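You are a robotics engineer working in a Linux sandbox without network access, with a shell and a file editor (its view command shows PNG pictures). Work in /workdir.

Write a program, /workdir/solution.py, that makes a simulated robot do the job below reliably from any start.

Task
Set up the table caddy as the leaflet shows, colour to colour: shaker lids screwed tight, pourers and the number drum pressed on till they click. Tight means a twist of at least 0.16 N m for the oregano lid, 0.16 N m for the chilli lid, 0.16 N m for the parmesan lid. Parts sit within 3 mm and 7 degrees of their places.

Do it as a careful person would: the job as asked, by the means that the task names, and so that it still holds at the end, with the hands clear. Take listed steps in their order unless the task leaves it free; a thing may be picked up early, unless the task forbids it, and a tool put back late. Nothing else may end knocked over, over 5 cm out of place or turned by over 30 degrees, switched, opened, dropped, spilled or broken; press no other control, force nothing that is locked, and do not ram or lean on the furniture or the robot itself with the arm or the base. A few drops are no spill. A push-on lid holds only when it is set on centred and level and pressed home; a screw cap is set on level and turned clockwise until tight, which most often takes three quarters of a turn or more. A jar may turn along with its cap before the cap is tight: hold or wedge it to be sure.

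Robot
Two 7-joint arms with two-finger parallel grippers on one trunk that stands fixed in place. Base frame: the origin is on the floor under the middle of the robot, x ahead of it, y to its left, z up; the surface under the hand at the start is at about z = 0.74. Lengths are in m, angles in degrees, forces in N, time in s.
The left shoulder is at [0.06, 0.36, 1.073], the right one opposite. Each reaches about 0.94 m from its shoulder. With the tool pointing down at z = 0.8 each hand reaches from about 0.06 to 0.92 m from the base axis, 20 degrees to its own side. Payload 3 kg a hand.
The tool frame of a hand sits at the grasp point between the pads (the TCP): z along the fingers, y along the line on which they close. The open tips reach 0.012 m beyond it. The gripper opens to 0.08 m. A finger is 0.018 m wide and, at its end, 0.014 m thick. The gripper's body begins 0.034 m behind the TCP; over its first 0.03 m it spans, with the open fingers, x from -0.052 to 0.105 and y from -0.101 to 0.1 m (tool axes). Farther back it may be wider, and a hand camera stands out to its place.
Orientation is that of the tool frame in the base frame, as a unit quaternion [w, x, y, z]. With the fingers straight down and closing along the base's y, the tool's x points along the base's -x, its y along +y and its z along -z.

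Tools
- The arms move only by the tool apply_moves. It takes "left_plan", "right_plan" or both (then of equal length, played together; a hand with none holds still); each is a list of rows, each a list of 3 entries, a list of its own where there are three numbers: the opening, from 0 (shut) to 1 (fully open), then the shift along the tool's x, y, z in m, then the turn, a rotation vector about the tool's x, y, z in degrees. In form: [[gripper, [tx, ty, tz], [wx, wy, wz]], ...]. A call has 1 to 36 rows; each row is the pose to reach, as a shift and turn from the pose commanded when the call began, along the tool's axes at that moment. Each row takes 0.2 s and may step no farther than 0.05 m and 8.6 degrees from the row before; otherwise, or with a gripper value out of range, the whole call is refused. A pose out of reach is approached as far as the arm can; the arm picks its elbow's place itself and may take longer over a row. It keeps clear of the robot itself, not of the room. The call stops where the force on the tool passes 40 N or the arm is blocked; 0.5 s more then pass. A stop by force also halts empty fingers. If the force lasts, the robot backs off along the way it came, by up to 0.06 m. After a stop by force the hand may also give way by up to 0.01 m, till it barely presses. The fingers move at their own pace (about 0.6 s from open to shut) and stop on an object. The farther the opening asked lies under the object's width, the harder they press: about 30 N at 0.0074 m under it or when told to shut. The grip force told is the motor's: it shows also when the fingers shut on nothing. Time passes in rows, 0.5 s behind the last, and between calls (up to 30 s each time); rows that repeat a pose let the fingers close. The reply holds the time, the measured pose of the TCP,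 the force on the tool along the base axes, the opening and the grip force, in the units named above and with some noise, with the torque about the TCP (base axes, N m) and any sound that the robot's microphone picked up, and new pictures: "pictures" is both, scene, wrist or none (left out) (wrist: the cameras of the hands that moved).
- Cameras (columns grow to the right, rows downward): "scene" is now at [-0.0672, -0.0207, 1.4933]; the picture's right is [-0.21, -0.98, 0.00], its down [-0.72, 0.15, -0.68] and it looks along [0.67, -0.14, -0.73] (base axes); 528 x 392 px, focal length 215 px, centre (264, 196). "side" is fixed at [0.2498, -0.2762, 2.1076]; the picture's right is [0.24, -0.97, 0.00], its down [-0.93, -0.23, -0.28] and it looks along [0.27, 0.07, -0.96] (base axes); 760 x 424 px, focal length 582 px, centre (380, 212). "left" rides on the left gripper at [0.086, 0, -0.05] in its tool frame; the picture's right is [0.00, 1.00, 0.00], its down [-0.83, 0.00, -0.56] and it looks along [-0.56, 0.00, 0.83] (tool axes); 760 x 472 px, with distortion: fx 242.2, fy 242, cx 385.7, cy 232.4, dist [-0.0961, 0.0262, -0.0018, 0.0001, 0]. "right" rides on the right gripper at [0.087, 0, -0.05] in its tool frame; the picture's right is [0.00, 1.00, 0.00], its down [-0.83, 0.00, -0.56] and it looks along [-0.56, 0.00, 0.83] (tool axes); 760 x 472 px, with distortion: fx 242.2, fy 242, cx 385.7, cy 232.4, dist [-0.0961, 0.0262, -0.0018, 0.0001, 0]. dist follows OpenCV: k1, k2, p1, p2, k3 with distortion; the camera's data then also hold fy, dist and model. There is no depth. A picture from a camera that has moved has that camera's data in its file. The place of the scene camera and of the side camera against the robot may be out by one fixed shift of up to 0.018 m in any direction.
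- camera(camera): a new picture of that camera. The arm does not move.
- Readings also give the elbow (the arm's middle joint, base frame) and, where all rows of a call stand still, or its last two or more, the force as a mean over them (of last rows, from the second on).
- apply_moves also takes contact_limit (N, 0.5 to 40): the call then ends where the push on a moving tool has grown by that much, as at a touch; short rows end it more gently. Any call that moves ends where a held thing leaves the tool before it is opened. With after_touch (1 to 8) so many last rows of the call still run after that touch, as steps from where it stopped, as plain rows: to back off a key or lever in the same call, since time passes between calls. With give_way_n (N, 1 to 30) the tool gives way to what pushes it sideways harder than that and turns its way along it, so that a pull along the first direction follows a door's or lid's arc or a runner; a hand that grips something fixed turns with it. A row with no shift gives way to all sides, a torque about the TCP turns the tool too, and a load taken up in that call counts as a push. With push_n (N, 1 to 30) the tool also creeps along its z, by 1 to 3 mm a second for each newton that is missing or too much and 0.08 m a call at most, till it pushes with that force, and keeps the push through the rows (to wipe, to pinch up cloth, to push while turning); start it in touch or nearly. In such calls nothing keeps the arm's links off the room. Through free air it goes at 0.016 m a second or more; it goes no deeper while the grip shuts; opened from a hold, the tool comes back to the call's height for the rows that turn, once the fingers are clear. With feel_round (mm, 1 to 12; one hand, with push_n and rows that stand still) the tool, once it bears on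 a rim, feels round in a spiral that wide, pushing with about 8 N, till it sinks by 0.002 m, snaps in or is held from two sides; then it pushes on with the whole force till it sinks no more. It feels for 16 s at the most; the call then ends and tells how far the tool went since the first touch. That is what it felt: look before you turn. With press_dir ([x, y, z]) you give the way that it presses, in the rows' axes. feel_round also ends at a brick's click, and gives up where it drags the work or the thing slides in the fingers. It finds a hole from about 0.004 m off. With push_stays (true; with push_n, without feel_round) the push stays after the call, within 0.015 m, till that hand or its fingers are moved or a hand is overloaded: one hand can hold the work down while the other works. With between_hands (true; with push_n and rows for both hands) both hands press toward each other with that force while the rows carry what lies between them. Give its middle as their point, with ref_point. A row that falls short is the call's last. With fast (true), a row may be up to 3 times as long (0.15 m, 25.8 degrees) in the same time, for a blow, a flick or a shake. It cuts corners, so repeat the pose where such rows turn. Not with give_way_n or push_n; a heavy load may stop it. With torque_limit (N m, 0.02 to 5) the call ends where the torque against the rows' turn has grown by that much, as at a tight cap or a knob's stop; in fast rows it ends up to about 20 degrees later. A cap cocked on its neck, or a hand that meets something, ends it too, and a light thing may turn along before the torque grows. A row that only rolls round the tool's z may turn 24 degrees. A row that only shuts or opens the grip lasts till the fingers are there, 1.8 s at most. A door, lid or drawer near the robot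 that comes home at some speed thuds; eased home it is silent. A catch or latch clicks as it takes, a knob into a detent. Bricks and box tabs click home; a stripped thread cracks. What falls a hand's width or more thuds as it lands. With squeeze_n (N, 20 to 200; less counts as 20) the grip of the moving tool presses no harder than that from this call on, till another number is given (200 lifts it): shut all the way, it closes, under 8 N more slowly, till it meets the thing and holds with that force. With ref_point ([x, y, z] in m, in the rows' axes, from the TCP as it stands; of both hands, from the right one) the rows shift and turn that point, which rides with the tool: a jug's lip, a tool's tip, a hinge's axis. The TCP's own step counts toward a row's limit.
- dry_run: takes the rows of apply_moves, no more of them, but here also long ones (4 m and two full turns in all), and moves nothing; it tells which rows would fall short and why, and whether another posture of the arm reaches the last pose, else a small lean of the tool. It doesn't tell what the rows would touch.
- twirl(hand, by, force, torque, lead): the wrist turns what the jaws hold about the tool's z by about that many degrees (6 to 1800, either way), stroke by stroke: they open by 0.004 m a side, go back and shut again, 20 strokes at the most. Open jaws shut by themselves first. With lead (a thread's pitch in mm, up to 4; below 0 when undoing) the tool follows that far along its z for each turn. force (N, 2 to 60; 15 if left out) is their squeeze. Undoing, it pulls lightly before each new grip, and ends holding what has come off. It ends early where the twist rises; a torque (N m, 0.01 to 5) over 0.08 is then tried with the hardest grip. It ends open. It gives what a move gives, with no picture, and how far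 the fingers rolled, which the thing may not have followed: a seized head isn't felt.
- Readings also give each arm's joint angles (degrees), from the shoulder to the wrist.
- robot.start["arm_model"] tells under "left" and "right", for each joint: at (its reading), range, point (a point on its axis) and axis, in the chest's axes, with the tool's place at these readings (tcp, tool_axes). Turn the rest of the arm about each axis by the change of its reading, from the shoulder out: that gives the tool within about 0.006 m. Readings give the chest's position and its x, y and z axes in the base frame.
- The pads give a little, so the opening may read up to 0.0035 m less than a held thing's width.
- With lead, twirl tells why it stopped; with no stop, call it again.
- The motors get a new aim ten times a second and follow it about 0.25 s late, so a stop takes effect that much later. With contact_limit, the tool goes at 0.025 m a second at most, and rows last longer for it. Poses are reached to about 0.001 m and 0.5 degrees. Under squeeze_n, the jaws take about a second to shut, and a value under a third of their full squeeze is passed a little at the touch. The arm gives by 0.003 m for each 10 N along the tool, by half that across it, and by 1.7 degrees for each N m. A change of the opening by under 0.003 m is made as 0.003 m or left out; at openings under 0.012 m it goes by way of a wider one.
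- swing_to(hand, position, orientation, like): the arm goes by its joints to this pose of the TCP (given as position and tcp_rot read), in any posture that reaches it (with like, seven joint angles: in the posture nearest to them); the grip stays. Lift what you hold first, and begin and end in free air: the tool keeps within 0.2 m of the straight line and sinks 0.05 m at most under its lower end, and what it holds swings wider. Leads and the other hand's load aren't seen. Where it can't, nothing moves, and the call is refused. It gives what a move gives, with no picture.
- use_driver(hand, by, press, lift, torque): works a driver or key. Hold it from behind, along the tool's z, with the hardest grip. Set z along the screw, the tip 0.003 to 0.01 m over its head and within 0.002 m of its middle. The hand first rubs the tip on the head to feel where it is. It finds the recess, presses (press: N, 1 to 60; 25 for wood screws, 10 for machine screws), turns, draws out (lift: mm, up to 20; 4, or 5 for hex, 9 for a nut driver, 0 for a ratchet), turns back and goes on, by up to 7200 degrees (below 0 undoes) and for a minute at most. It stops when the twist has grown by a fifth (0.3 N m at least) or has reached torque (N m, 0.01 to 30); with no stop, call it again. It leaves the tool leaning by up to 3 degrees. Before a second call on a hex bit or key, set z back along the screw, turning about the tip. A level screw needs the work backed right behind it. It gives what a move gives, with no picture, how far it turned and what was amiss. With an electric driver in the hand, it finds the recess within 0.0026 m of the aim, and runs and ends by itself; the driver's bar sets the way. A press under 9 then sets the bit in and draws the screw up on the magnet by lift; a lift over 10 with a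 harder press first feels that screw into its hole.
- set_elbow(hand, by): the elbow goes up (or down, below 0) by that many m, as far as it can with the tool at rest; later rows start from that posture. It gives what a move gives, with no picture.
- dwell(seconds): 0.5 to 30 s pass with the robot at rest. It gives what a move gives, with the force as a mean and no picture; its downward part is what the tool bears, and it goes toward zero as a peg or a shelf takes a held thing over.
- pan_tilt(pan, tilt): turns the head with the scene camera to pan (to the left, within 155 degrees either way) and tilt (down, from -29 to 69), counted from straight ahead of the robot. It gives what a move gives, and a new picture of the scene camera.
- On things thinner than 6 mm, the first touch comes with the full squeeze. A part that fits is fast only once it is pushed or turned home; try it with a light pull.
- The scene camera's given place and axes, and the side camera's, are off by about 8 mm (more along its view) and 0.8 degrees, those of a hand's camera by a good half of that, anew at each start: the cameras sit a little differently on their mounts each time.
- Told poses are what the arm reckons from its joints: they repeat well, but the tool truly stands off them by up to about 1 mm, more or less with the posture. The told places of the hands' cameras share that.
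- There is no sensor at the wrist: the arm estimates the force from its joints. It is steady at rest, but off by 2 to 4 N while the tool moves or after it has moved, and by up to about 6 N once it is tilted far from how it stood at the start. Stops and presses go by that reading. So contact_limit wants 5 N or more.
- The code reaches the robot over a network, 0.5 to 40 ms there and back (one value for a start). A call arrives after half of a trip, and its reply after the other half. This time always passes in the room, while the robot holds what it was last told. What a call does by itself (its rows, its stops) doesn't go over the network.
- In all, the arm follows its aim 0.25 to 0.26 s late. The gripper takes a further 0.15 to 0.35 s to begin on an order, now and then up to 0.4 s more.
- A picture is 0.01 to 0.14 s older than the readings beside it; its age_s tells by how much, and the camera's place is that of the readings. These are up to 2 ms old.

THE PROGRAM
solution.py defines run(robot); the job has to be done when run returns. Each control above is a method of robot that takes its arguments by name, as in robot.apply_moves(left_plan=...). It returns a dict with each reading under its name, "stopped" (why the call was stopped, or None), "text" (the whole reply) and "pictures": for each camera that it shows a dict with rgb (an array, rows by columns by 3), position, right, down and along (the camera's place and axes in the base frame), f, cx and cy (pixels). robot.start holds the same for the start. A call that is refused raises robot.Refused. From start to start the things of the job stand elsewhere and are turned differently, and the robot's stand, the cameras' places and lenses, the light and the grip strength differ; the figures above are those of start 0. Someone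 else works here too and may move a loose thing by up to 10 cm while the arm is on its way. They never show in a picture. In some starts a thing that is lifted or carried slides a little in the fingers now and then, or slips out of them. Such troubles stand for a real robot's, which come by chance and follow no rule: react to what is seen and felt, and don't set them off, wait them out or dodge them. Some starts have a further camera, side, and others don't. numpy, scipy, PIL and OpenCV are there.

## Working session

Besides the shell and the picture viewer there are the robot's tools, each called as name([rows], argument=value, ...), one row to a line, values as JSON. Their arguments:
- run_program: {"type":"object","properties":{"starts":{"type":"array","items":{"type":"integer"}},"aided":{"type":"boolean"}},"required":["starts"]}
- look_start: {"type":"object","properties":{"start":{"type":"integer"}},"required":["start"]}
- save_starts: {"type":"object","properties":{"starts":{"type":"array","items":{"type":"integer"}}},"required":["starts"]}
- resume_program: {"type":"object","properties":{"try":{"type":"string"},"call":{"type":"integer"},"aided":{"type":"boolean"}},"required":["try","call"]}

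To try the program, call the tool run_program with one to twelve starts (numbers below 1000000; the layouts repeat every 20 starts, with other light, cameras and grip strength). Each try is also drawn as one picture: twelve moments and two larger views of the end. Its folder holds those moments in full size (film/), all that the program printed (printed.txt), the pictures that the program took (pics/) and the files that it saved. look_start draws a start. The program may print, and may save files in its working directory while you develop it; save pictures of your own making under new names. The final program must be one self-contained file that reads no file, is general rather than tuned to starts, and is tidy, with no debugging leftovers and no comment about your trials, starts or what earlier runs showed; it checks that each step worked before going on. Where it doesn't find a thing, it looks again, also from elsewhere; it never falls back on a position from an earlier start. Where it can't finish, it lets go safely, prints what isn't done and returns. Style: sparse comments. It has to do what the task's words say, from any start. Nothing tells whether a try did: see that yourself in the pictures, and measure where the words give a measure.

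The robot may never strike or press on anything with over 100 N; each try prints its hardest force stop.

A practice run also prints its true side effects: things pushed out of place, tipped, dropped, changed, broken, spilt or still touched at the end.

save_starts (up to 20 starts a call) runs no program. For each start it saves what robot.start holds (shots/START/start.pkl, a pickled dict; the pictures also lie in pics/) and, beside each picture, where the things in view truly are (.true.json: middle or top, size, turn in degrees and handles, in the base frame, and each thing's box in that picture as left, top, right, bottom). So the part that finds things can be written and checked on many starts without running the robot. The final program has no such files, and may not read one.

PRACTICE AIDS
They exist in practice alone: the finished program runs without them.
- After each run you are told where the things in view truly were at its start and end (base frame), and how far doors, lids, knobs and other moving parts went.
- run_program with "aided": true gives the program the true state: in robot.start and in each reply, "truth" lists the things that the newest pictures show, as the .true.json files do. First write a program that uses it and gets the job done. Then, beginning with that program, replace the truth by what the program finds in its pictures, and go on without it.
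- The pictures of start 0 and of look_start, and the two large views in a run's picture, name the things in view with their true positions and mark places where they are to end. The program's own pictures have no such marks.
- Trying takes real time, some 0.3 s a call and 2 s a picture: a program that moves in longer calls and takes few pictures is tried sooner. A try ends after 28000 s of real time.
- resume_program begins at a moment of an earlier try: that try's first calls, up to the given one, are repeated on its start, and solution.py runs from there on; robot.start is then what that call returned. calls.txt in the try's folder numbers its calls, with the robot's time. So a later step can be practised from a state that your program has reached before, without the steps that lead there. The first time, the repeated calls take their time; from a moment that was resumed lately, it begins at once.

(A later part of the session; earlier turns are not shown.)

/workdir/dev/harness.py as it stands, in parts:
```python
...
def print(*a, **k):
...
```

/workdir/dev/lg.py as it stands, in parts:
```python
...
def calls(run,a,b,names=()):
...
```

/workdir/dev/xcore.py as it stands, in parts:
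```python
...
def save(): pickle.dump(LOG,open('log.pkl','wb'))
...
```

```bash
cd /workdir && sed -n 1422,1935p solution.py
```

```text
class Job:
    def __init__(self, robot):
        self.robot = robot
        self.arms = [Arm(robot, "right"), Arm(robot, "left")]
        self.scene = Scene()
        self.planner = Planner(self.arms, self.scene.bodies)
        self.done = set()

    # Getting about

    def travel(self, arm, end, above=0.06):
        """Takes the hand over the things to a pose straight above end."""
        for other in self.arms if end is not arm.rest else []:
            if other is not arm and not other.load:
                self.park(other)
        route = self.planner.route(arm, arm.station, end, arm.load, arm.grasp, above)
        route = route or not arm.load and self.planner.detour(arm, end, above)
        if not route:
            raise Trouble("no clear route")
        lift, stations = route
        if lift > 0.003:
            arm.rise(lift, hold=0)
        if arm.load and end is not arm.origin[0]:
            self.check_load(arm)
        for station in stations:
            if arm.load and not arm.holds_load():
                raise Trouble("it slipped")
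            arm.swing(station)

    def park(self, arm):
        if np.linalg.norm(arm.pose[:3, 3] - arm.rest.pose[:3, 3]) > 0.04:
            self.travel(arm, arm.rest, 0)

    def look_from(self, arm, poses):
        """A list with the view from the easiest of these poses; empty if none can be reached."""
        costs, joints = self.planner.postures(arm, poses, self.planner.crowding(poses, arm.opening, None))
        for k in np.argsort(costs + 0.2 * np.linalg.norm(joints - arm.joints, axis=1))[:3]:
            station = Station(poses[k], joints[k])
            if costs[k] < IN_THE_WAY and self.planner.route(arm, arm.station, station, above=0):
                self.travel(arm, station, 0)
                return [arm.look()]
        return []

    def look_at(self, arm, spot, headings, lean, distance):
        focus = carry(arm.camera.mount, np.array([[0, 0, distance]]))[0]
        return self.look_from(arm, frame(spot) @ tool(headings, lean) @ frame(-focus))

    def look_down_on(self, spot, headings=np.arange(-90, 91, 30), lean=0, distance=0.33):
        for arm in sorted(self.arms, key=lambda arm: -arm.sign * spot[1]):
            views = self.look_at(arm, spot, headings, lean, distance)
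            if views:
                return views
        return []

    def look_over_caddy(self):
        """From straight above, the parts hide the least of its edges."""
        centre = self.scene.caddy.centre()
        return self.look_down_on(centre, np.arange(0, 360, 30), -30, 0.38) or self.look_down_on(centre)

    # Finding things

    def look_round(self, least):
        """Finds the caddy and calibrates the wrist cameras on it, till their views agree to least. Gives the views."""
        scene, caddy, views = self.scene, self.scene.caddy, []
        caddy.pose = None
        for arm in self.arms:
            side, wide = arm.sign, []
            arm.camera.mount = arm.camera.told_mount
            for x, y, z, heading, lean in WIDE_LOOKS:
                wide += self.look_from(arm, frame([(x, y * side, z)]) @ tool(heading * side, lean))
            arm.camera.balance_on_table(wide)
            views += wide
            scene.table = table_top(views)
            if caddy.pose is None:
                self.find_caddy(views)
            scene.find_leaflet(views)
            for heading, lean, distance in CADDY_LOOKS:
                views += self.look_at(arm, caddy.centre(), np.array([0, -12, 12]) + heading * side, lean, distance)
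            if scene.calibrate(views) < least:
                raise Trouble("the views of the caddy don't agree")
        return views

    def survey(self):
        """Finds everything on the table."""
        self.arms[1].swing(self.arms[1].rest)
        for least in (0.72, 0.62, 0.5):
            try:
                views = self.look_round(least)
                break
            except Trouble as trouble:
                print(f"survey: {trouble}")
        else:
            raise Trouble("the cameras can't be calibrated on the caddy")
        self.scene.find_leaflet(views)
        self.scene.find_parts(views)
        for part in self.scene.parts.values():
            if part.pose is None:
                self.hunt(part)

    def find_caddy(self, views):
        """Finds the caddy in these views, or else in further ones."""
        places = [(0.6, y, TABLE + 0.33) for y in (0.2, -0.2, 0)]
        while not self.scene.find_caddy(views):
            if not places:
                raise Trouble("the caddy can't be found")
            views = views + self.look_from(self.arms[0], frame([places.pop()]) @ tool(0, -10))

    def check_caddy(self):
        """Looks at the caddy from above and makes sure of its place."""
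        views = self.look_over_caddy()
        try:
            self.scene.track_caddy(views)
        except Trouble:
            self.find_caddy(views)
            views = self.look_over_caddy()
            self.scene.track_caddy(views)
        return views

    def hunt(self, part, least=LIKELY):
        """Looks for a part, upright or fallen, from one place after another, beginning where it last was."""
        spots = [(x, y, TABLE) for x in (0.42, 0.68) for y in (-0.42, -0.15, 0.1, 0.35)]
        if part.pose is not None:
            last = np.r_[part.centre()[:2], TABLE]
            spots = [last, last] + sorted(spots, key=lambda spot: np.linalg.norm(spot - last))
        part.pose, part.tilts, views, best = None, {*part.tilts, 0, 90}, [], (least, None)
        for spot, headings in zip(spots, cycle(((-30, 0, 30), (-90, -60, 60, 90)))):
            views = views[-2:] + self.look_down_on(spot + RANDOM.uniform(-0.03, 0.03, 3) * (1, 1, 0), headings)
            if len(views) > 1:
                best = max(best, self.scene.seek(part, views), key=lambda item: item[0])
            if best[1] is not None and best[0] > SURE:
                break
        part.pose = best[1]

    def review(self, part, views):
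        """Tells whether a placed part is in its place. One that isn't seen there is looked for on the table."""
        if not self.scene.shows(part, views) and not self.scene.shows(part, self.look_down_on(part.centre())):
            place = part.pose
            self.hunt(part, SURE)
            if part.pose is None:
                part.pose = place
            else:
                part.placed = part.tight = False
                self.done.discard(part.name)
        return part.placed

    # Handling

    def pick(self, part, plan):
        arm, scene = plan.arm, self.scene
        planned, grip = part.pose, inverse(part.pose) @ plan.start.pose
        lying = tilt_of(planned) > 45
        part.width, opening = plan.width, plan.width + PICK_PLAY
        clear = carry(planned, part.corners)[:, 2].max() + 0.02 - plan.start.pose[2, 3]
        self.travel(arm, plan.start, clear + 0.05)
        views = []
        for low in (False, True):
            if low:
                arm.set_fingers(opening)
                arm.move(up(clear) @ part.pose @ grip)
            views.append(arm.look())
            if not scene.confirm(part, views[-1:]) and not part.faint:
                self.hunt(part)
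                part.faint = part.pose is not None and np.linalg.norm((part.pose - planned)[:3, 3]) < 0.01
                raise Outdated()
            scene.confirm_around(part, views[-1:])
            moved = np.linalg.norm(carry(part.pose, part.corners) - carry(planned, part.corners), axis=1).max()
            if moved > 0.03 or abs(tilt_of(part.pose) - tilt_of(planned)) > 5:
                raise Outdated()
            station = plan.start._replace(pose=part.pose @ grip)
            room = self.planner.least_gap(carry(station.pose[None], hand_points(opening)), [part])[0]
            if room < -0.001 or self.planner.in_the_way(arm, station, opening, part):
                raise Outdated()
        sigma = (0.002, 0.002, 0.0005, 0, 0, 2 * (lying or part.turns > 0))
        fit = scene.measure(part, views, sigma, pivot=frame(part.centre()), reaches=(4, 2))
        part.pose = fit.pose if fit.share > 0.35 else part.pose
        part.pose = up(planned[2, 3] - part.pose[2, 3]) @ part.pose
        target = part.pose @ grip
        if np.linalg.norm((target - arm.aim)[:2, 3]) > 0.003:
            arm.move(up(clear) @ target, hold=0)
        arm.move(target, step=0.005, contact_limit=12)
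        self.close(arm, part)
        arm.origin = plan.start._replace(pose=target), part.pose
        self.take_over(arm, part, grip)

    def close(self, arm, part):
        arm.set_fingers(0)
        arm.move(arm.aim)
        if abs(arm.width - part.width) > 0.005:
            arm.set_fingers(part.width + PICK_PLAY)
            part.faint = False
            raise Trouble("it isn't between the fingers as planned")

    def take_over(self, arm, part, grip):
        """Works out how the part sits between the fingers that have just closed on it."""
        view = arm.look()
        held = inverse(view.hand) @ part.pose
        held[:3] = Rotation.align_vectors([(0, 1, 0)], [held[:3, :3] @ grip[:3, 1]])[0].as_matrix() @ held[:3]
        held[1, 3] -= (held @ grip)[1, 3]
        part.pose = view.hand @ held
        fit = self.scene.measure(part, [view], (0.0005, 0.0005, 0.0003, 0, 0, 0), reaches=(4, 2))
        arm.load, arm.grasp = part, inverse(view.hand) @ fit.pose
        arm.seen = self.scene.load_in_view(arm, view, arm.grasp, (3, 2))
        arm.seen = self.scene.load_in_view(arm, view, arm.seen.pose, (3, 2))

    def check_load(self, arm):
        """Makes sure that the part is still held, and gives the view that shows how."""
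        view = arm.look()
        if abs(arm.width - arm.load.width) > 0.008 or not self.scene.track_load(arm, view):
            raise Trouble("it slipped")
        return view

    def hand_for(self, arm, pose, near):
        """The hand's pose that brings the held part to pose, turned about its axis to come closest to near."""
        wish = inverse(pose) @ near @ arm.grasp
        angle = np.degrees(np.arctan2(wish[1, 0] - wish[0, 1], wish[0, 0] + wish[1, 1]))
        if arm.load.turns:
            angle = round(angle * arm.load.turns / 360) * 360 / arm.load.turns
        return pose @ spin(angle) @ inverse(arm.grasp)

    def lower(self, arm, target, past=0.01):
        """Goes down toward target, and so far past it, till it touches. Gives the hand's height over target."""
        goal = up(-past) @ target
        arm.follow(line(arm.aim, goal, 0.003) + [goal], contact_limit=7)
        height = arm.pose[2, 3] - target[2, 3]
        arm.aim = up(height) @ target
        return height

    def release(self, arm, play):
        part = arm.load
        part.pose = arm.pose @ arm.grasp
        arm.load = arm.grasp = None
        arm.set_fingers(part.width + play)
        return max(0, carry(part.pose, part.corners)[:, 2].max() - arm.pose[2, 3]) + 0.025

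    def set_down(self, arm, station, pose):
        """Puts the held part on the table."""
        part = arm.load
        self.travel(arm, station, 0.08)
        if not arm.holds_load():
            raise Trouble("it slipped")
        self.scene.track_load(arm, arm.look())
        target = self.hand_for(arm, pose, station.pose)
        arm.move(up(0.08) @ target, hold=0)
        self.lower(arm, target, 0.05)
        clear = self.release(arm, PICK_PLAY)
        part.pose = pose
        part.tilts = {*part.tilts, round(tilt_of(pose))}
        arm.rise(clear)

    def seat(self, plan):
        """Puts the held part into or onto its base, trying neighbouring spots where it lands on the rim."""
        arm, part, scene = plan.arm, plan.arm.load, self.scene
        self.travel(arm, plan.end, part.entry + 0.05)
        views = [self.check_load(arm)]
        scene.track_caddy(views)
        over = up(part.entry) @ self.hand_for(arm, scene.goal(part), plan.end.pose)
        arm.move(up(0.05) @ over, hold=0)
        arm.move(up(0.012) @ over, step=0.005, contact_limit=12)
        for offset in probes(part):
            scene.track_base(part, views + [self.check_load(arm)])
            views = []
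            target = self.hand_for(arm, scene.goal(part), plan.end.pose)
            across = target[:3, 1] * (1, 1, 0)
            target = frame(offset[0] * np.cross((0, 0, 1), across) + offset[1] * across) @ target
            arm.move(up(part.entry + 0.004) @ target, hold=0)
            height = self.lower(arm, target)
            if not -0.006 < height < part.entry + 0.006:
                raise Trouble(f"the {part.base} isn't where it was")
            if height < 0.75 * part.entry and self.press_home(arm, target):
                break
            arm.move(up(part.entry + 0.01) @ target)
        else:
            if part.dropped and part.kind in ("lid", "drum"):
                self.turn_over(arm)
            raise Trouble("it won't go in")
        clear = self.release(arm, RELEASE_PLAY)
        part.pose, part.placed, part.progress = scene.goal(part), True, ([0], [0])
        arm.rise(clear)
        if not self.review(part, [arm.look()]):
            raise Trouble("it didn't stay in its place")

    def turn_over(self, giver):
        """Passes a part that has landed upside down to the other hand, which sets it down the right way up."""
        part, taker = giver.load, next(arm for arm in self.arms if arm is not giver)
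        offer, take, berth, rest = self.planner.hand_over(giver, taker, self.scene.table)
        flip, grip = up(part.height) @ pitch(180), inverse(offer.pose @ giver.grasp) @ take.pose
        self.travel(giver, offer, 0)
        self.check_load(giver)
        back = frame((0, 0.1 * taker.sign, 0))
        self.travel(taker, take._replace(pose=back @ part.pose @ grip), 0)
        self.check_load(giver)
        taker.move(back @ part.pose @ grip, part.width + PICK_PLAY)
        taker.move(part.pose @ grip, step=0.005, contact_limit=12)
        self.close(taker, part)
        self.release(giver, PICK_PLAY)
        part.pose, taker.origin = part.pose @ flip, (berth, rest)
        self.take_over(taker, part, inverse(flip) @ grip)
        giver.move(inverse(back) @ giver.aim)
        self.set_down(taker, berth, rest)

    def press_home(self, arm, target):
        """Pushes a part that has entered its place the rest of the way. Tells whether it got there."""
        if arm.load.kind in ("pourer", "drum"):
            for force in (26, 30):
                if not arm.clicked:
                    arm.push([arm.aim] * 8, force)
            return arm.clicked
        if arm.pose[2, 3] - target[2, 3] > 0.003:
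            arm.push([arm.aim] * 6, 12)
        return arm.pose[2, 3] - target[2, 3] < 0.45 * arm.load.entry

    def reach_lid(self, lid):
        """Takes a hand over the lid. Gives it, the end of its stroke as seen from the lid, and the stroke's angle."""
        plan, angle = self.planner.stroke(lid)
        if not angle:
            raise Trouble("no room to turn it")
        self.travel(plan.arm, plan.start, 0.05)
        plan.arm.set_fingers(TIP_OPENING)
        return plan.arm, frame(-lid.pose[:3, 3]) @ plan.end.pose, angle

    def screw(self, lid):
        """Turns the lid with the fingertips on its top; their push keeps the shaker from turning along."""
        arm, offset, widest = self.reach_lid(lid)
        views = [arm.look()]
        self.scene.track_caddy(views)
        fit = self.scene.measure(lid, views, (0.002, 0.002, 0, 0, 0, 0))
        axis = frame((fit.pose if fit.share > 0.35 else lid.pose)[:3, 3])
        (turns, depths), top, stalled = lid.progress, None, False
        arm.move(up(0.012) @ axis @ spin(widest) @ offset, hold=0)
        for _ in range(3 * THREAD_TURN // min(widest, LAST_STROKE)):
            start = axis @ spin(widest if turns[-1] + widest < THREAD_TURN + 20 else min(widest, LAST_STROKE)) @ offset
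            reached = arm.rub(start, axis @ offset, 30)
            turns.append(turns[-1] + np.linalg.norm(steps_of(inverse(start) @ reached)[3:]))
            if top is None:
                before, after = THREAD_DEPTH * ramp(np.array(turns[-2:]), 0, THREAD_TURN)
                top = reached[2, 3] + depths[-1] + after - before
            depths.append(top - reached[2, 3])
            lid.pose = up(depths[-2] - depths[-1]) @ lid.pose
            stalled = turns[-1] > THREAD_TURN + 80 and depths[-1] - np.interp(turns[-1] - 120, turns, depths) < 0.00045
            if stalled:
                break
        arm.rise(0.03)
        if not stalled or max(depths) < THREAD_DEPTH - 0.0006:
            raise Trouble("it didn't screw down")
        lid.tight = True

    def straighten(self, lid):
        """Makes sure that the shaker stands upright; one that leans is drawn back by its lid."""
        for _ in range(4):
            views = self.check_caddy()
            lid.pose = up(-THREAD_DEPTH) @ self.scene.goal(lid)
            fit = self.scene.measure(lid, views, (0.006, 0.006, 0, 0, 0, 0), reaches=(10, 6, 3, 2))
            if fit.share < 0.35 or np.linalg.norm((fit.pose - lid.pose)[:2, 3]) < 0.004:
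                return
            arm, offset, angle = self.reach_lid(lid)
            start, end = (frame(pose[:3, 3] + (0, 0, 0.005)) @ spin(angle) @ offset for pose in (fit.pose, lid.pose))
            arm.move(up(0.012) @ start, hold=0)
            arm.rub(start, end, 12)
            arm.rise(0.03)
        raise Trouble("the shaker stands askew")

    # The steps of the job

    def clear_away(self, part, shun):
        plan = self.planner.aside(part, self.scene.table, shun)
        rest = plan.end.pose @ inverse(plan.start.pose) @ part.pose
        self.pick(part, plan)
        self.set_down(plan.arm, plan.end, rest)
        raise Outdated()

    def make_room(self, caddy):
        """Moves parts that would get hemmed in, and draws the caddy nearer if its far side lacks room."""
        planner = self.planner
        plan = planner.caddy_move()
        goal, blockers = caddy.pose, []
        if plan:
            goal = plan.end.pose @ inverse(plan.start.pose) @ caddy.pose
            swept = planner.gaps(carry(np.array(line(caddy.pose, goal, 0.01)), caddy.key.skin()), [caddy])
            blockers = [body for body, gap in swept.items() if gap.min() < 0.006 and body.loose]
            for station in (plan.start, plan.end):
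                blockers += planner.in_the_way(plan.arm, station, RIM_WIDTH + PICK_PLAY, caddy)
        for blocker in blockers or planner.hemmed_in(goal):
            self.clear_away(blocker, carry(goal, caddy.key.skin()))
        if plan:
            self.draw_caddy(plan, goal)

    def draw_caddy(self, plan, goal):
        arm, caddy, opening = plan.arm, self.scene.caddy, RIM_WIDTH + PICK_PLAY
        grip = inverse(caddy.pose) @ plan.start.pose
        self.travel(arm, plan.start, 0.08)
        arm.set_fingers(opening)
        self.scene.track_caddy([arm.look()])
        arm.move(up(0.02) @ caddy.pose @ grip, hold=0)
        arm.move(caddy.pose @ grip, step=0.005, contact_limit=12)
        arm.set_fingers(0)
        arm.follow(line(arm.aim, plan.end.pose, 0.005, 3))
        caddy.pose = goal
        arm.set_fingers(opening)
        arm.rise(0.06)
        self.check_caddy()

    def install(self, part):
        """Takes the part to its place, by way of the table if it has to be gripped anew."""
        scene = self.scene
        if not part.placed:
            if part.pose is None:
                self.hunt(part)
            if part.pose is None:
                raise Trouble("it can't be found")
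            plan, final = self.planner.transfer(part, scene.goal(part), scene.table)
            for station, play in ((plan.start, PICK_PLAY), (plan.end, RELEASE_PLAY)):
                for blocker in self.planner.in_the_way(plan.arm, station, plan.width + play, part):
                    wrist = plan.arm.chain.links(station.joints[None])[0, -5:]
                    self.clear_away(blocker, np.vstack([station.pose[:3, 3], wrist]))
            if final and part.base == scene.caddy.name and tilt_of(plan.end.pose) < 140:
                # Leaning so far, the hand won't see the caddy when it gets there.
                scene.track_caddy(self.look_at(plan.arm, scene.caddy.centre(), np.arange(-90, 91, 30), -10, 0.3))
            rest = plan.end.pose @ inverse(plan.start.pose) @ part.pose
            self.pick(part, plan)
            if not final:
                self.set_down(plan.arm, plan.end, rest)
                part.relayed = True
                raise Outdated()
            self.seat(plan)
        if part.kind == "lid":
            if not part.tight:
                self.screw(part)
            self.straighten(part)
        self.done.add(part.name)

    def inspect(self, caddy):
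        """Looks over all that has been placed."""
        views = self.check_caddy()
        for arm in self.arms:
            views += self.look_at(arm, caddy.centre() + (0, 0, 0.05), -arm.sign * np.array([45, 60, 75]), 10, 0.35)
        placed = [part for part in self.scene.parts.values() if part.placed]
        for part in placed:
            if not any(other.base == part.name for other in placed):
                self.review(part, views)

    def let_go(self, arm):
        """Puts what a hand holds back where it came from, or else straight down."""
        try:
            if arm.holds_load():
                self.set_down(arm, *arm.origin)
        except Trouble:
            if arm.holds_load():
                arm.load.pose = arm.pose @ arm.grasp
                self.lower(arm, up(-arm.load.altitude()) @ arm.aim)
                arm.rise(self.release(arm, PICK_PLAY))

    def recover(self, body):
        """Frees the hands, and looks for the caddy, for the body and for whatever they have lost."""
        doubtful = {body} if body.loose else set()
        for arm in self.arms:
            self.let_go(arm)
            lost = arm.load
            if lost:
                self.release(arm, PICK_PLAY)
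                lost.pose, lost.dropped = up(-lost.altitude()) @ lost.pose, True
                doubtful.add(lost)
        views = self.check_caddy()
        if body.placed:
            self.review(body, views)
        for part in doubtful:
            self.hunt(part)

    def attempt(self, step, body):
        """Runs a step till it works, or has failed four times."""
        failures, failed = 0, any(arm.load for arm in self.arms)
        for _ in range(14):
            try:
                if failed:
                    self.recover(body)
                    failed = False
                if failures < 4:
                    step(body)
                return
            except Outdated:
                pass
            except Exception as trouble:
                print(f"{body.name}: {trouble}")
                self.planner.note_mishap()
                failures, failed = failures + 1, True
        print(f"{body.name}: given up")

    def run(self):
        self.survey()
        self.attempt(self.make_room, self.scene.caddy)
        for _ in range(2):
            for part in map(self.scene.parts.get, ORDER):
                if part.name not in self.done and part.base in (self.scene.caddy.name, *self.done):
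                    self.attempt(self.install, part)
            self.attempt(self.inspect, self.scene.caddy)
            if len(self.done) == len(ORDER):
                return

    def finish(self):
        for step, arm in product((self.let_go, self.park), self.arms):
            try:
                step(arm)
            except Exception as trouble:
                print(f"{arm.side} arm: {trouble}")


def run(robot):
    job = Job(robot)
    try:
        job.run()
    except Exception as trouble:
        print(f"Stopped: {trouble}")
    job.finish()
    missing = [name for name in ORDER if name not in job.done]
    print("Not done: " + ", ".join(missing) if missing else "The caddy is set up.")
```

View /workdir/runs/041_start185/film.png

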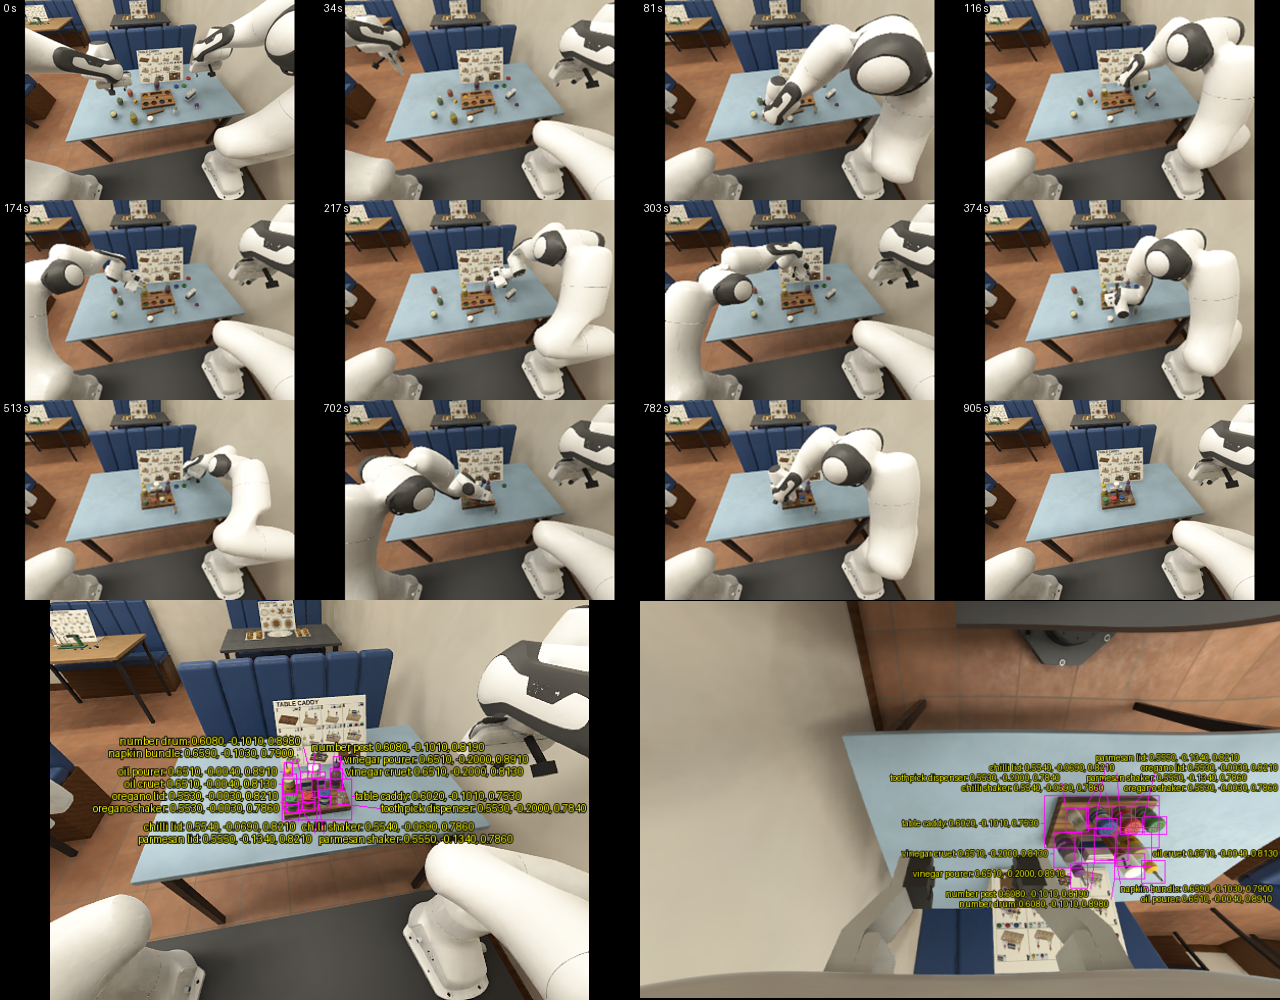

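```bash
cd /workdir && cp solution.py /tmp/solution_final.py && ls dev; echo; grep -l -i "torque_limit\|twirl" exp1.py lib0.py dev/* runs/*/solution.py 2>/dev/null | head -20; echo; sed -n 796,900p solution.py; for s in 180 185 187; do echo == $s; cat runs/041_start$s/printed.txt; ls runs/041_start$s/pics | wc -l; done; ls runs/041_start185/pics | head -400 | grep png | tr '\n' ' '
```

```text
build.py
cam.py
depths.py
harness.py
judge.py
judge_text.py
kin.py
leaflets.pkl
lg.py
lids.py
mc.py
mca.pkl
mcb.pkl
mock.py
replay.py
slides.py
snap.py
snapa.pkl
snapb.pkl
sum.py
tp.py
tv.py
twist.py
x2.py
x3.py
x4.py
x_cal.py
x_cal2.py
x_drop.py
x_fall.py
x_load.py
x_mount.py
x_off.py
x_skew.py
x_slide.py
x_slips.py
x_twist.py
x_twist2.py
x_why.py
x_why2.py
x_why3.py
x_wide.py
xcore.py

runs/010_start17/solution.py

class Arm:
    """One arm, with the pose it was last sent to (aim) and the part it holds (load, at grasp in the tool frame)."""

    def __init__(self, robot, side):
        self.robot, self.side = robot, side
        self.sign = 1 if side == "left" else -1
        self.chain = Chain(robot.start, side)
        self.note(robot.start)
        self.aim, self.opening = self.pose, FULL_OPENING
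        self.camera = Camera(robot.start["pictures"][side], self.pose)
        self.load = self.grasp = self.seen = self.origin = None
        rest = frame((0.3, 0.48 * self.sign, 1.12)) @ tool(0, 0)
        self.rest = Station(rest, self.chain.solve(rest[None])[0][0])

    @property
    def station(self):
        return Station(self.pose, self.joints)

    def note(self, reply):
        w, x, y, z = reply[self.side + "_tcp_rot"]
        self.pose = frame(reply[self.side + "_position"], Rotation.from_quat([x, y, z, w]).as_rotvec(degrees=True))
        self.joints = np.radians(reply[self.side + "_joint angles"])
        self.width = reply[self.side + "_gripper_width"]
        self.force = np.array(reply.get(self.side + "_mean force", reply[self.side + "_contact_force"]))
        self.text, self.stopped = reply.get("text", ""), reply.get("stopped")
        self.clicked = any("heard" in row and ("snap" in row or "click" in row) for row in self.text.splitlines())

    def follow(self, poses, opening=None, **options):
        """Plays the poses as rows. Tells whether it got through them."""
        self.opening = self.opening if opening is None else min(opening, FULL_OPENING)
        for first in range(0, len(poses), 36):
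            batch = poses[first:first + 36]
            steps = [steps_of(inverse(self.aim) @ pose).round(6).tolist() for pose in batch]
            rows = [[self.opening / FULL_OPENING, step[:3], step[3:]] for step in steps]
            self.note(self.robot.apply_moves(**{self.side + "_plan": rows}, **options))
            if self.stopped or "out of reach" in self.text:
                self.aim = self.pose
                return False
            self.aim = batch[-1]
        return True

    def move(self, pose, opening=None, step=0.045, hold=1, **options):
        """Moves straight to a pose in free air."""
        if not self.follow(line(self.aim, pose, step) + [pose] * hold, opening, **options):
            raise Trouble(f"the {self.side} arm was held up: {self.stopped}")
        slack = steps_of(inverse(pose) @ self.pose)
        if hold and (np.linalg.norm(slack[:3]) > 0.0012 or np.linalg.norm(slack[3:]) > 0.4):
            self.aim = self.pose

    def rise(self, height, **options):
        self.move(up(height + max(0, self.pose[2, 3] - self.aim[2, 3])) @ self.aim, **options)

    def push(self, poses, force):
        """Plays the poses while pushing down, which leaves the aim under the hand."""
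        if self.follow(poses, push_n=force, press_dir=(-self.aim[2, :3]).tolist()):
            self.aim = up(self.pose[2, 3] - GIVE * self.force[2] - self.aim[2, 3]) @ self.aim

    def rub(self, start, end, force):
        """Presses the fingertips on at start, takes them to end and lifts them off. Gives the pose they got to."""
        above, near, end = up(0.012) @ start, up(0.003) @ start, up(0.003) @ end
        if not self.follow(line(self.aim, above, turn=24) + [above, above, near], fast=True):
            raise Trouble(f"the {self.side} hand can't get back to the start of its stroke")
        self.push([self.aim] * 6 + line(self.aim, end, 0.002) + [end], force)
        reached = self.pose
        self.follow(line(self.aim, reached, 0.004))  # slackens the arm, so that it can't spring sideways
        self.rise(0.014)
        return reached

    def set_fingers(self, opening):
        self.follow([self.aim], opening)

    def holds_load(self):
        return self.load is not None and self.width > 0.004

    def swing(self, station, splits=3):
        """Goes by the joints to a station; a swing that is refused is tried in halves."""
        x, y, z, w = Rotation.from_matrix(station.pose[:3, :3]).as_quat()
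        try:
            self.note(self.robot.swing_to(hand=self.side, position=station.pose[:3, 3].tolist(),
                                          orientation=[w, x, y, z], like=np.degrees(station.joints).tolist()))
        except self.robot.Refused as refusal:
            if not splits:
                raise Trouble(f"the {self.side} arm can't go there: {refusal}") from None
            joints = (self.joints + station.joints) / 2
            self.swing(Station(self.chain.forward(joints[None])[0][0], joints), splits - 1)
            self.swing(station, splits - 1)
            return
        self.aim = self.pose if self.stopped else station.pose
        if self.stopped:
            raise Trouble(f"the {self.side} arm was held up: {self.stopped}")

    def look(self):
        picture = self.robot.camera(camera=self.side)["pictures"][self.side]
        return View(self.camera, picture, self.pose[:3, 3], self.width)


# ---------------------------------------------------------------- planning

Plan = namedtuple("Plan", "cost arm start end width", defaults=[None])
PICK_PLAY, RELEASE_PLAY, TIP_OPENING = 0.014, 0.005, 0.029
IN_THE_WAY, RELAY_COST = 25, 4
MEETING = (0.46, 0, 1.04)  # where a part passes from hand to hand
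FLOORS = (0.17, 0.2, 0.24, 0.14, 0.29, 0.11, 0.08, 0.05)  # heights to pass over the table at, the safest first


== 180
The caddy is set up.
262
== 185
vinegar pourer: it won't go in
The caddy is set up.
340
== 187
number post: the caddy isn't where it was
The caddy is set up.
288
000_left.png 000_right.png 000_scene.png 000_side.png 003_right.png 006_right.png 008_right.png 011_right.png 013_right.png 016_right.png 018_right.png 021_right.png 025_left.png 027_left.png 030_left.png 032_left.png 035_left.png 037_left.png 040_left.png 042_left.png 046_right.png 050_right.png 054_right.png 057_right.png 059_right.png 063_right.png 069_right.png 072_right.png 075_right.png 080_right.png 082_right.png 084_right.png 088_right.png 094_right.png 099_left.png 102_left.png 107_left.png 109_left.png 111_left.png 119_left.png 123_left.png 127_left.png 129_left.png 132_left.png 135_left.png 142_left.png 146_right.png 150_right.png 154_right.png 156_right.png 159_right.png 162_right.png 166_right.png 170_right.png 175_right.png 179_right.png 183_right.png 188_right.png 192_right.png 196_right.png 200_right.png 205_right.png 209_right.png 213_right.png 217_right.png 222_right.png 226_right.png 230_right.png 234_right.png 239_right.png 245_right.png 253_right.png 255_right.png 257_right.png 262_left.png 265_left.png 269_left.png 271_left.png 276_left.png 279_left.png 285_left.png 291_right.png 294_right.png 298_right.png 300_right.png 302_right.png 305_right.png 311_right.png 314_right.png 316_right.png 319_right.png 324_right.png 326_right.png 328_right.png 331_right.png 335_right.png 339_right.png 345_right.png 348_right.png 351_right.png 355_right.png 357_right.png 359_right.png 363_right.png 369_right.png 373_left.png 376_left.png 381_left.png 383_left.png 385_left.png 388_left.png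 393_left.png 399_right.png 402_right.png 406_right.png 408_right.png 410_right.png 413_right.png 417_right.png 421_right.png 426_right.png 430_right.png 434_right.png 439_right.png 443_left.png 446_left.png 451_left.png 453_left.png 455_left.png 458_left.png 463_left.png 467_right.png 470_right.png 475_right.png 477_right.png 479_right.png 482_right.png 487_right.png 492_left.png 542_right.png 556_right.png 558_right.png 561_right.png 566_right.png 568_right.png 570_right.png 574_right.png 579_right.png 585_left.png 630_right.png 632_right.png 635_right.png 639_right.png 641_right.png 643_right.png 646_right.png 651_right.png 657_right.png 661_right.png 704_right.png 706_right.png 709_right.png 713_right.png 715_right.png 717_right.png 720_right.png 725_right.png 728_right.png 730_right.png 733_left.png 
```

```bash
cd /workdir && python3 - <<'EOF'
import re
def load(p):
    r=[]
    for l in open(p):
        m=re.match(r'(\d+) ([\d.]+) s (\w+)',l)
        if m: r.append((int(m[1]),float(m[2]),m[3]))
    return r
for run in ('041_start180',):
    r=load(f'runs/{run}/calls.txt')
    print(run, ' '.join(f"{n}{k[0]}:{t-r[i-1][1]:.1f}" for i,(n,t,k) in enumerate(r) if i and n>290))
EOF
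```

```text
041_start180 291s:2.2 292c:0.0 293a:1.1 294a:2.3 295c:0.0 296a:0.8 297a:1.7 298a:1.1 299a:1.0 300c:0.0 301a:1.5 302s:2.9 303s:3.0 304s:2.3 305a:1.9 306c:0.0 307a:1.2 308a:1.3 309a:3.9 310a:1.3 311a:0.9 312a:2.2 313a:3.9 314a:1.3 315a:0.9 316a:2.3 317a:3.9 318a:1.3 319a:0.9 320a:2.4 321a:3.9 322a:1.3 323a:0.9 324a:2.3 325a:3.9 326a:1.3 327a:0.9 328a:2.3 329a:3.9 330a:1.3 331a:0.9 332a:2.3 333a:3.9 334a:1.3 335a:0.9 336a:2.4 337a:2.5 338a:0.7 339a:1.0 340a:1.5 341a:2.5 342a:0.7 343a:0.9 344a:1.5 345a:3.2 346a:1.3 347a:0.9 348a:0.9 349a:1.5 350s:2.8 351s:2.2 352s:2.5 353c:0.1 354s:2.6 355s:2.5 356s:2.6 357c:0.0 358a:1.3 359a:1.5 360c:0.1 361a:1.5 362a:2.7 363a:0.9 364c:0.0 365a:1.4 366c:0.0 367s:1.6 368c:0.0 369a:0.9 370a:2.3 371c:0.0 372a:0.8 373a:1.6 374a:1.1 375a:1.0 376c:0.0 377a:1.2 378s:0.8 379a:1.2 380c:0.0 381a:0.9 382a:1.3 383a:3.8 384a:1.3 385a:0.9 386a:1.7 387a:3.8 388a:1.3 389a:0.9 390a:1.7 391a:3.7 392a:1.3 393a:1.0 394a:1.7 395a:3.7 396a:1.3 397a:0.9 398a:1.8 399a:3.7 400a:1.4 401a:0.9 402a:1.7 403a:3.8 404a:1.3 405a:0.9 406a:1.7 407a:3.8 408a:1.4 409a:0.9 410a:1.7 411a:3.7 412a:1.3 413a:1.0 414a:1.5 415a:3.1 416a:1.3 417a:0.9 418a:1.6 419a:3.1 420a:1.3 421a:0.9 422a:1.5 423a:2.7 424a:0.7 425a:0.9 426a:0.9 427a:1.0 428s:2.4 429s:2.3 430s:2.4 431c:0.0 432s:4.4 433c:0.0 434a:1.1 435a:1.5 436c:0.0 437a:1.8 438a:1.6 439a:0.9 440c:0.0 441a:1.6 442c:0.0 443s:2.7 444c:0.0 445a:1.7 446a:2.3 447c:0.0 448a:0.8 449a:1.5 450a:1.7 451a:1.8 452a:1.0 453c:0.0 454a:1.2 455s:4.4 456a:1.1 457c:0.0 458a:1.0 459a:1.3 460a:4.3 461a:1.3 462a:0.9 463a:2.1 464a:4.3 465a:1.3 466a:0.9 467a:2.1 468a:4.3 469a:1.4 470a:0.9 471a:2.0 472a:4.3 473a:1.4 474a:0.9 475a:2.0 476a:4.3 477a:1.4 478a:0.9 479a:2.0 480a:4.4 481a:1.3 482a:0.9 483a:1.5 484a:3.1 485a:1.3 486a:1.0 487a:1.5 488a:3.1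 489a:1.3 490a:1.0 491a:0.9 492a:0.7 493s:1.3 494c:0.0 495s:3.1 496c:0.0 497a:1.1 498a:1.4 499c:0.0 500a:2.3 501a:1.2 502a:0.9 503c:0.0 504a:2.3 505c:0.0 506s:3.0 507c:0.0 508a:1.2 509a:2.3 510c:0.0 511a:0.8 512a:1.1 513a:0.9 514c:0.0 515a:0.8 516a:1.0 517a:1.0 518c:0.0 519a:0.7 520a:2.3 521a:1.1 522a:0.9 523c:0.1 524a:0.9 525s:1.9 526c:0.0 527s:1.9 528c:0.0 529s:2.1 530s:2.8 531c:0.0 532s:2.8
```

```bash
cd /workdir && cat dev/twist.py | head -60; echo -----; cat dev/x_twist2.py; echo -----; cat dev/build.py; ls runs | tail -40 | tr '\n' ' '; grep -l -i "twist" runs/*/printed.txt | head
```

```text
exec(open('/workdir/dev/lg.py').read())
out=[]
for run in sorted(os.listdir('/workdir/runs')):
    if run[:3] not in sys.argv[1:] or not os.path.exists(f'/workdir/runs/{run}/log.pkl'): continue
    groups=[]; last=-9
    for n,name,kw,r in L(run)['log']:
        if kw.get('push_n')==30 and (kw.get('left_plan') or kw.get('right_plan'))[0][0]>0:
            h='left' if 'left_plan' in kw else 'right'; p=qpose(r,h)
            if n-last>8: groups.append([])
            last=n; T={t['name']:t for t in r.get('truth',[])}
            lid=min((k for k in T if k.endswith('lid')),key=lambda k:np.linalg.norm(T[k]['centre']-p[:3,3]),default=None)
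            if not lid: continue
            F=np.array(r[h+'_contact_force']); M=np.array(r[h+'_moment']); d=p[:3,3]-T[lid]['centre']
            groups[-1].append((M[2]+np.cross(d,F)[2],T[lid]['yaw']-T.get(lid[:-3]+'shaker',{'yaw':np.nan})['yaw'],lean_of(p),lid))
    for g in groups:
        if len(g)<5: continue
        rel=-np.unwrap([x[1] for x in g],period=360); stall=rel>=rel[-1]-2; m=np.array([x[0] for x in g])
        print(run,g[0][3][:3],f'{g[0][2]:.0f}','free',m[~stall].round(2),'stall',m[stall].round(2))
        out.append((np.median(m[~stall]),m[stall].max(),np.median(m[stall])))
o=np.array(out); print(o.mean(0),o.std(0), np.sort(o[:,1]-o[:,0]).round(2))
-----
exec(open('/workdir/dev/lg.py').read().split("if len(sys.argv)>3")[0])
runs=sorted(os.path.basename(os.path.dirname(p)) for a in sys.argv[1:] for p in glob.glob(f'/workdir/runs/{a}*/log.pkl'))
def wrap(a): return (a+180)%360-180
out=[]
for run in runs:
    log=L(run)['log']; truth={}; rel={}; lean={}
    for i,(n,name,kw,r) in enumerate(log):
        now={t['name']:t for t in r.get('truth',[])}
        for f in ('oregano','chilli','parmesan'):
            l,s=now.get(f+' lid'),now.get(f+' shaker')
            if l and s and np.linalg.norm(np.subtract(l['centre'],s['centre'])[:2])<0.004 and l['centre'][2]-s['centre'][2]<0.0405:
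                rel.setdefault(f,[]).append((l['yaw']-s['yaw'],n,kw.get('push_n')==30,r.get('stopped')))
                if kw.get('push_n')==30:
                    h='left' if 'left_plan' in kw else 'right'; p=qpose(r,h)
                    if np.linalg.norm(p[:2,3]-l['centre'][:2])<0.02: lean.setdefault(f,[]).append((len(rel[f])-1,lean_of(p),np.linalg.norm(kw[h+'_plan'][-1][2])))
    for f,v in rel.items():
        if f not in lean: continue
        a=-np.unwrap([x[0] for x in v],period=360); a-=a[0]
        ks=[k for k,_,_ in lean[f]]
        out.append((a[-1],a.max()))
        print(run[4:],f[:3],f'lean {lean[f][0][1]:.0f} stroke {lean[f][0][2]:.0f} before {a[ks[0]-1]:.0f}','last',a[ks[-6:]].astype(int),'end',int(a[-1])) if abs(a[-1]-540)>3 else None
o=np.array(out); print(len(o),np.unique(o[:,0].astype(int),return_counts=True))
-----
import sys
src=''.join(open(f'/workdir/src/p{i}.py').read() for i in (1,2,3,4))
if len(sys.argv)>1 and sys.argv[1]=='final': open('/workdir/solution.py','w').write(src)
else:
    resume=sys.argv[2] if len(sys.argv)>2 and sys.argv[2]!='-' else None
    extra=sys.argv[3] if len(sys.argv)>3 else ''
    open('/workdir/solution.py','w').write(src+open('/workdir/dev/harness.py').read()+f'\nRESUME = {resume!r}\n'+extra+'\n')
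038_start150 038_start151 038_start152 038_start153 039_start154 039_start155 039_start156 039_start157 039_start158 039_start159 039_start160 039_start161 039_start162 039_start163 039_start164 039_start165 040_start166 040_start167 040_start168 040_start169 040_start170 040_start171 040_start172 040_start173 040_start174 040_start175 040_start176 040_start177 041_start178 041_start179 041_start180 041_start181 041_start182 041_start183 041_start184 041_start185 041_start186 041_start187 041_start188 041_start189 
```

```bash
cd /workdir && ls runs/041_start187/pics | grep png | head -48 | tr '\n' ' '; python3 - <<'EOF'
from PIL import Image, ImageDraw
import glob
fs=[f'runs/041_start185/pics/{n}_right.png' for n in ('196','200','209','239','319','345')]
W=Image.new('RGB',(3*507,2*315))
for i,f in enumerate(fs):
    im=Image.open(f).convert('RGB').crop((190,60,570,296)).resize((507,315)); ImageDraw.Draw(im).text((4,4),f[5:],fill=(255,0,0)); W.paste(im,((i%3)*507,(i//3)*315))
W.save('v/a.png')
EOF
```

```text
000_left.png 000_right.png 000_scene.png 000_side.png 003_right.png 006_right.png 008_right.png 011_right.png 013_right.png 016_right.png 018_right.png 021_right.png 025_left.png 027_left.png 030_left.png 032_left.png 035_left.png 037_left.png 040_left.png 042_left.png 045_left.png 048_left.png 053_left.png 055_left.png 057_left.png 061_left.png 067_left.png 072_right.png 076_right.png 080_right.png 083_right.png 085_right.png 088_right.png 094_right.png 099_left.png 102_left.png 107_left.png 109_left.png 112_left.png 115_left.png 122_left.png 127_right.png 130_right.png 134_right.png 137_right.png 139_right.png 142_right.png 149_right.png 
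```

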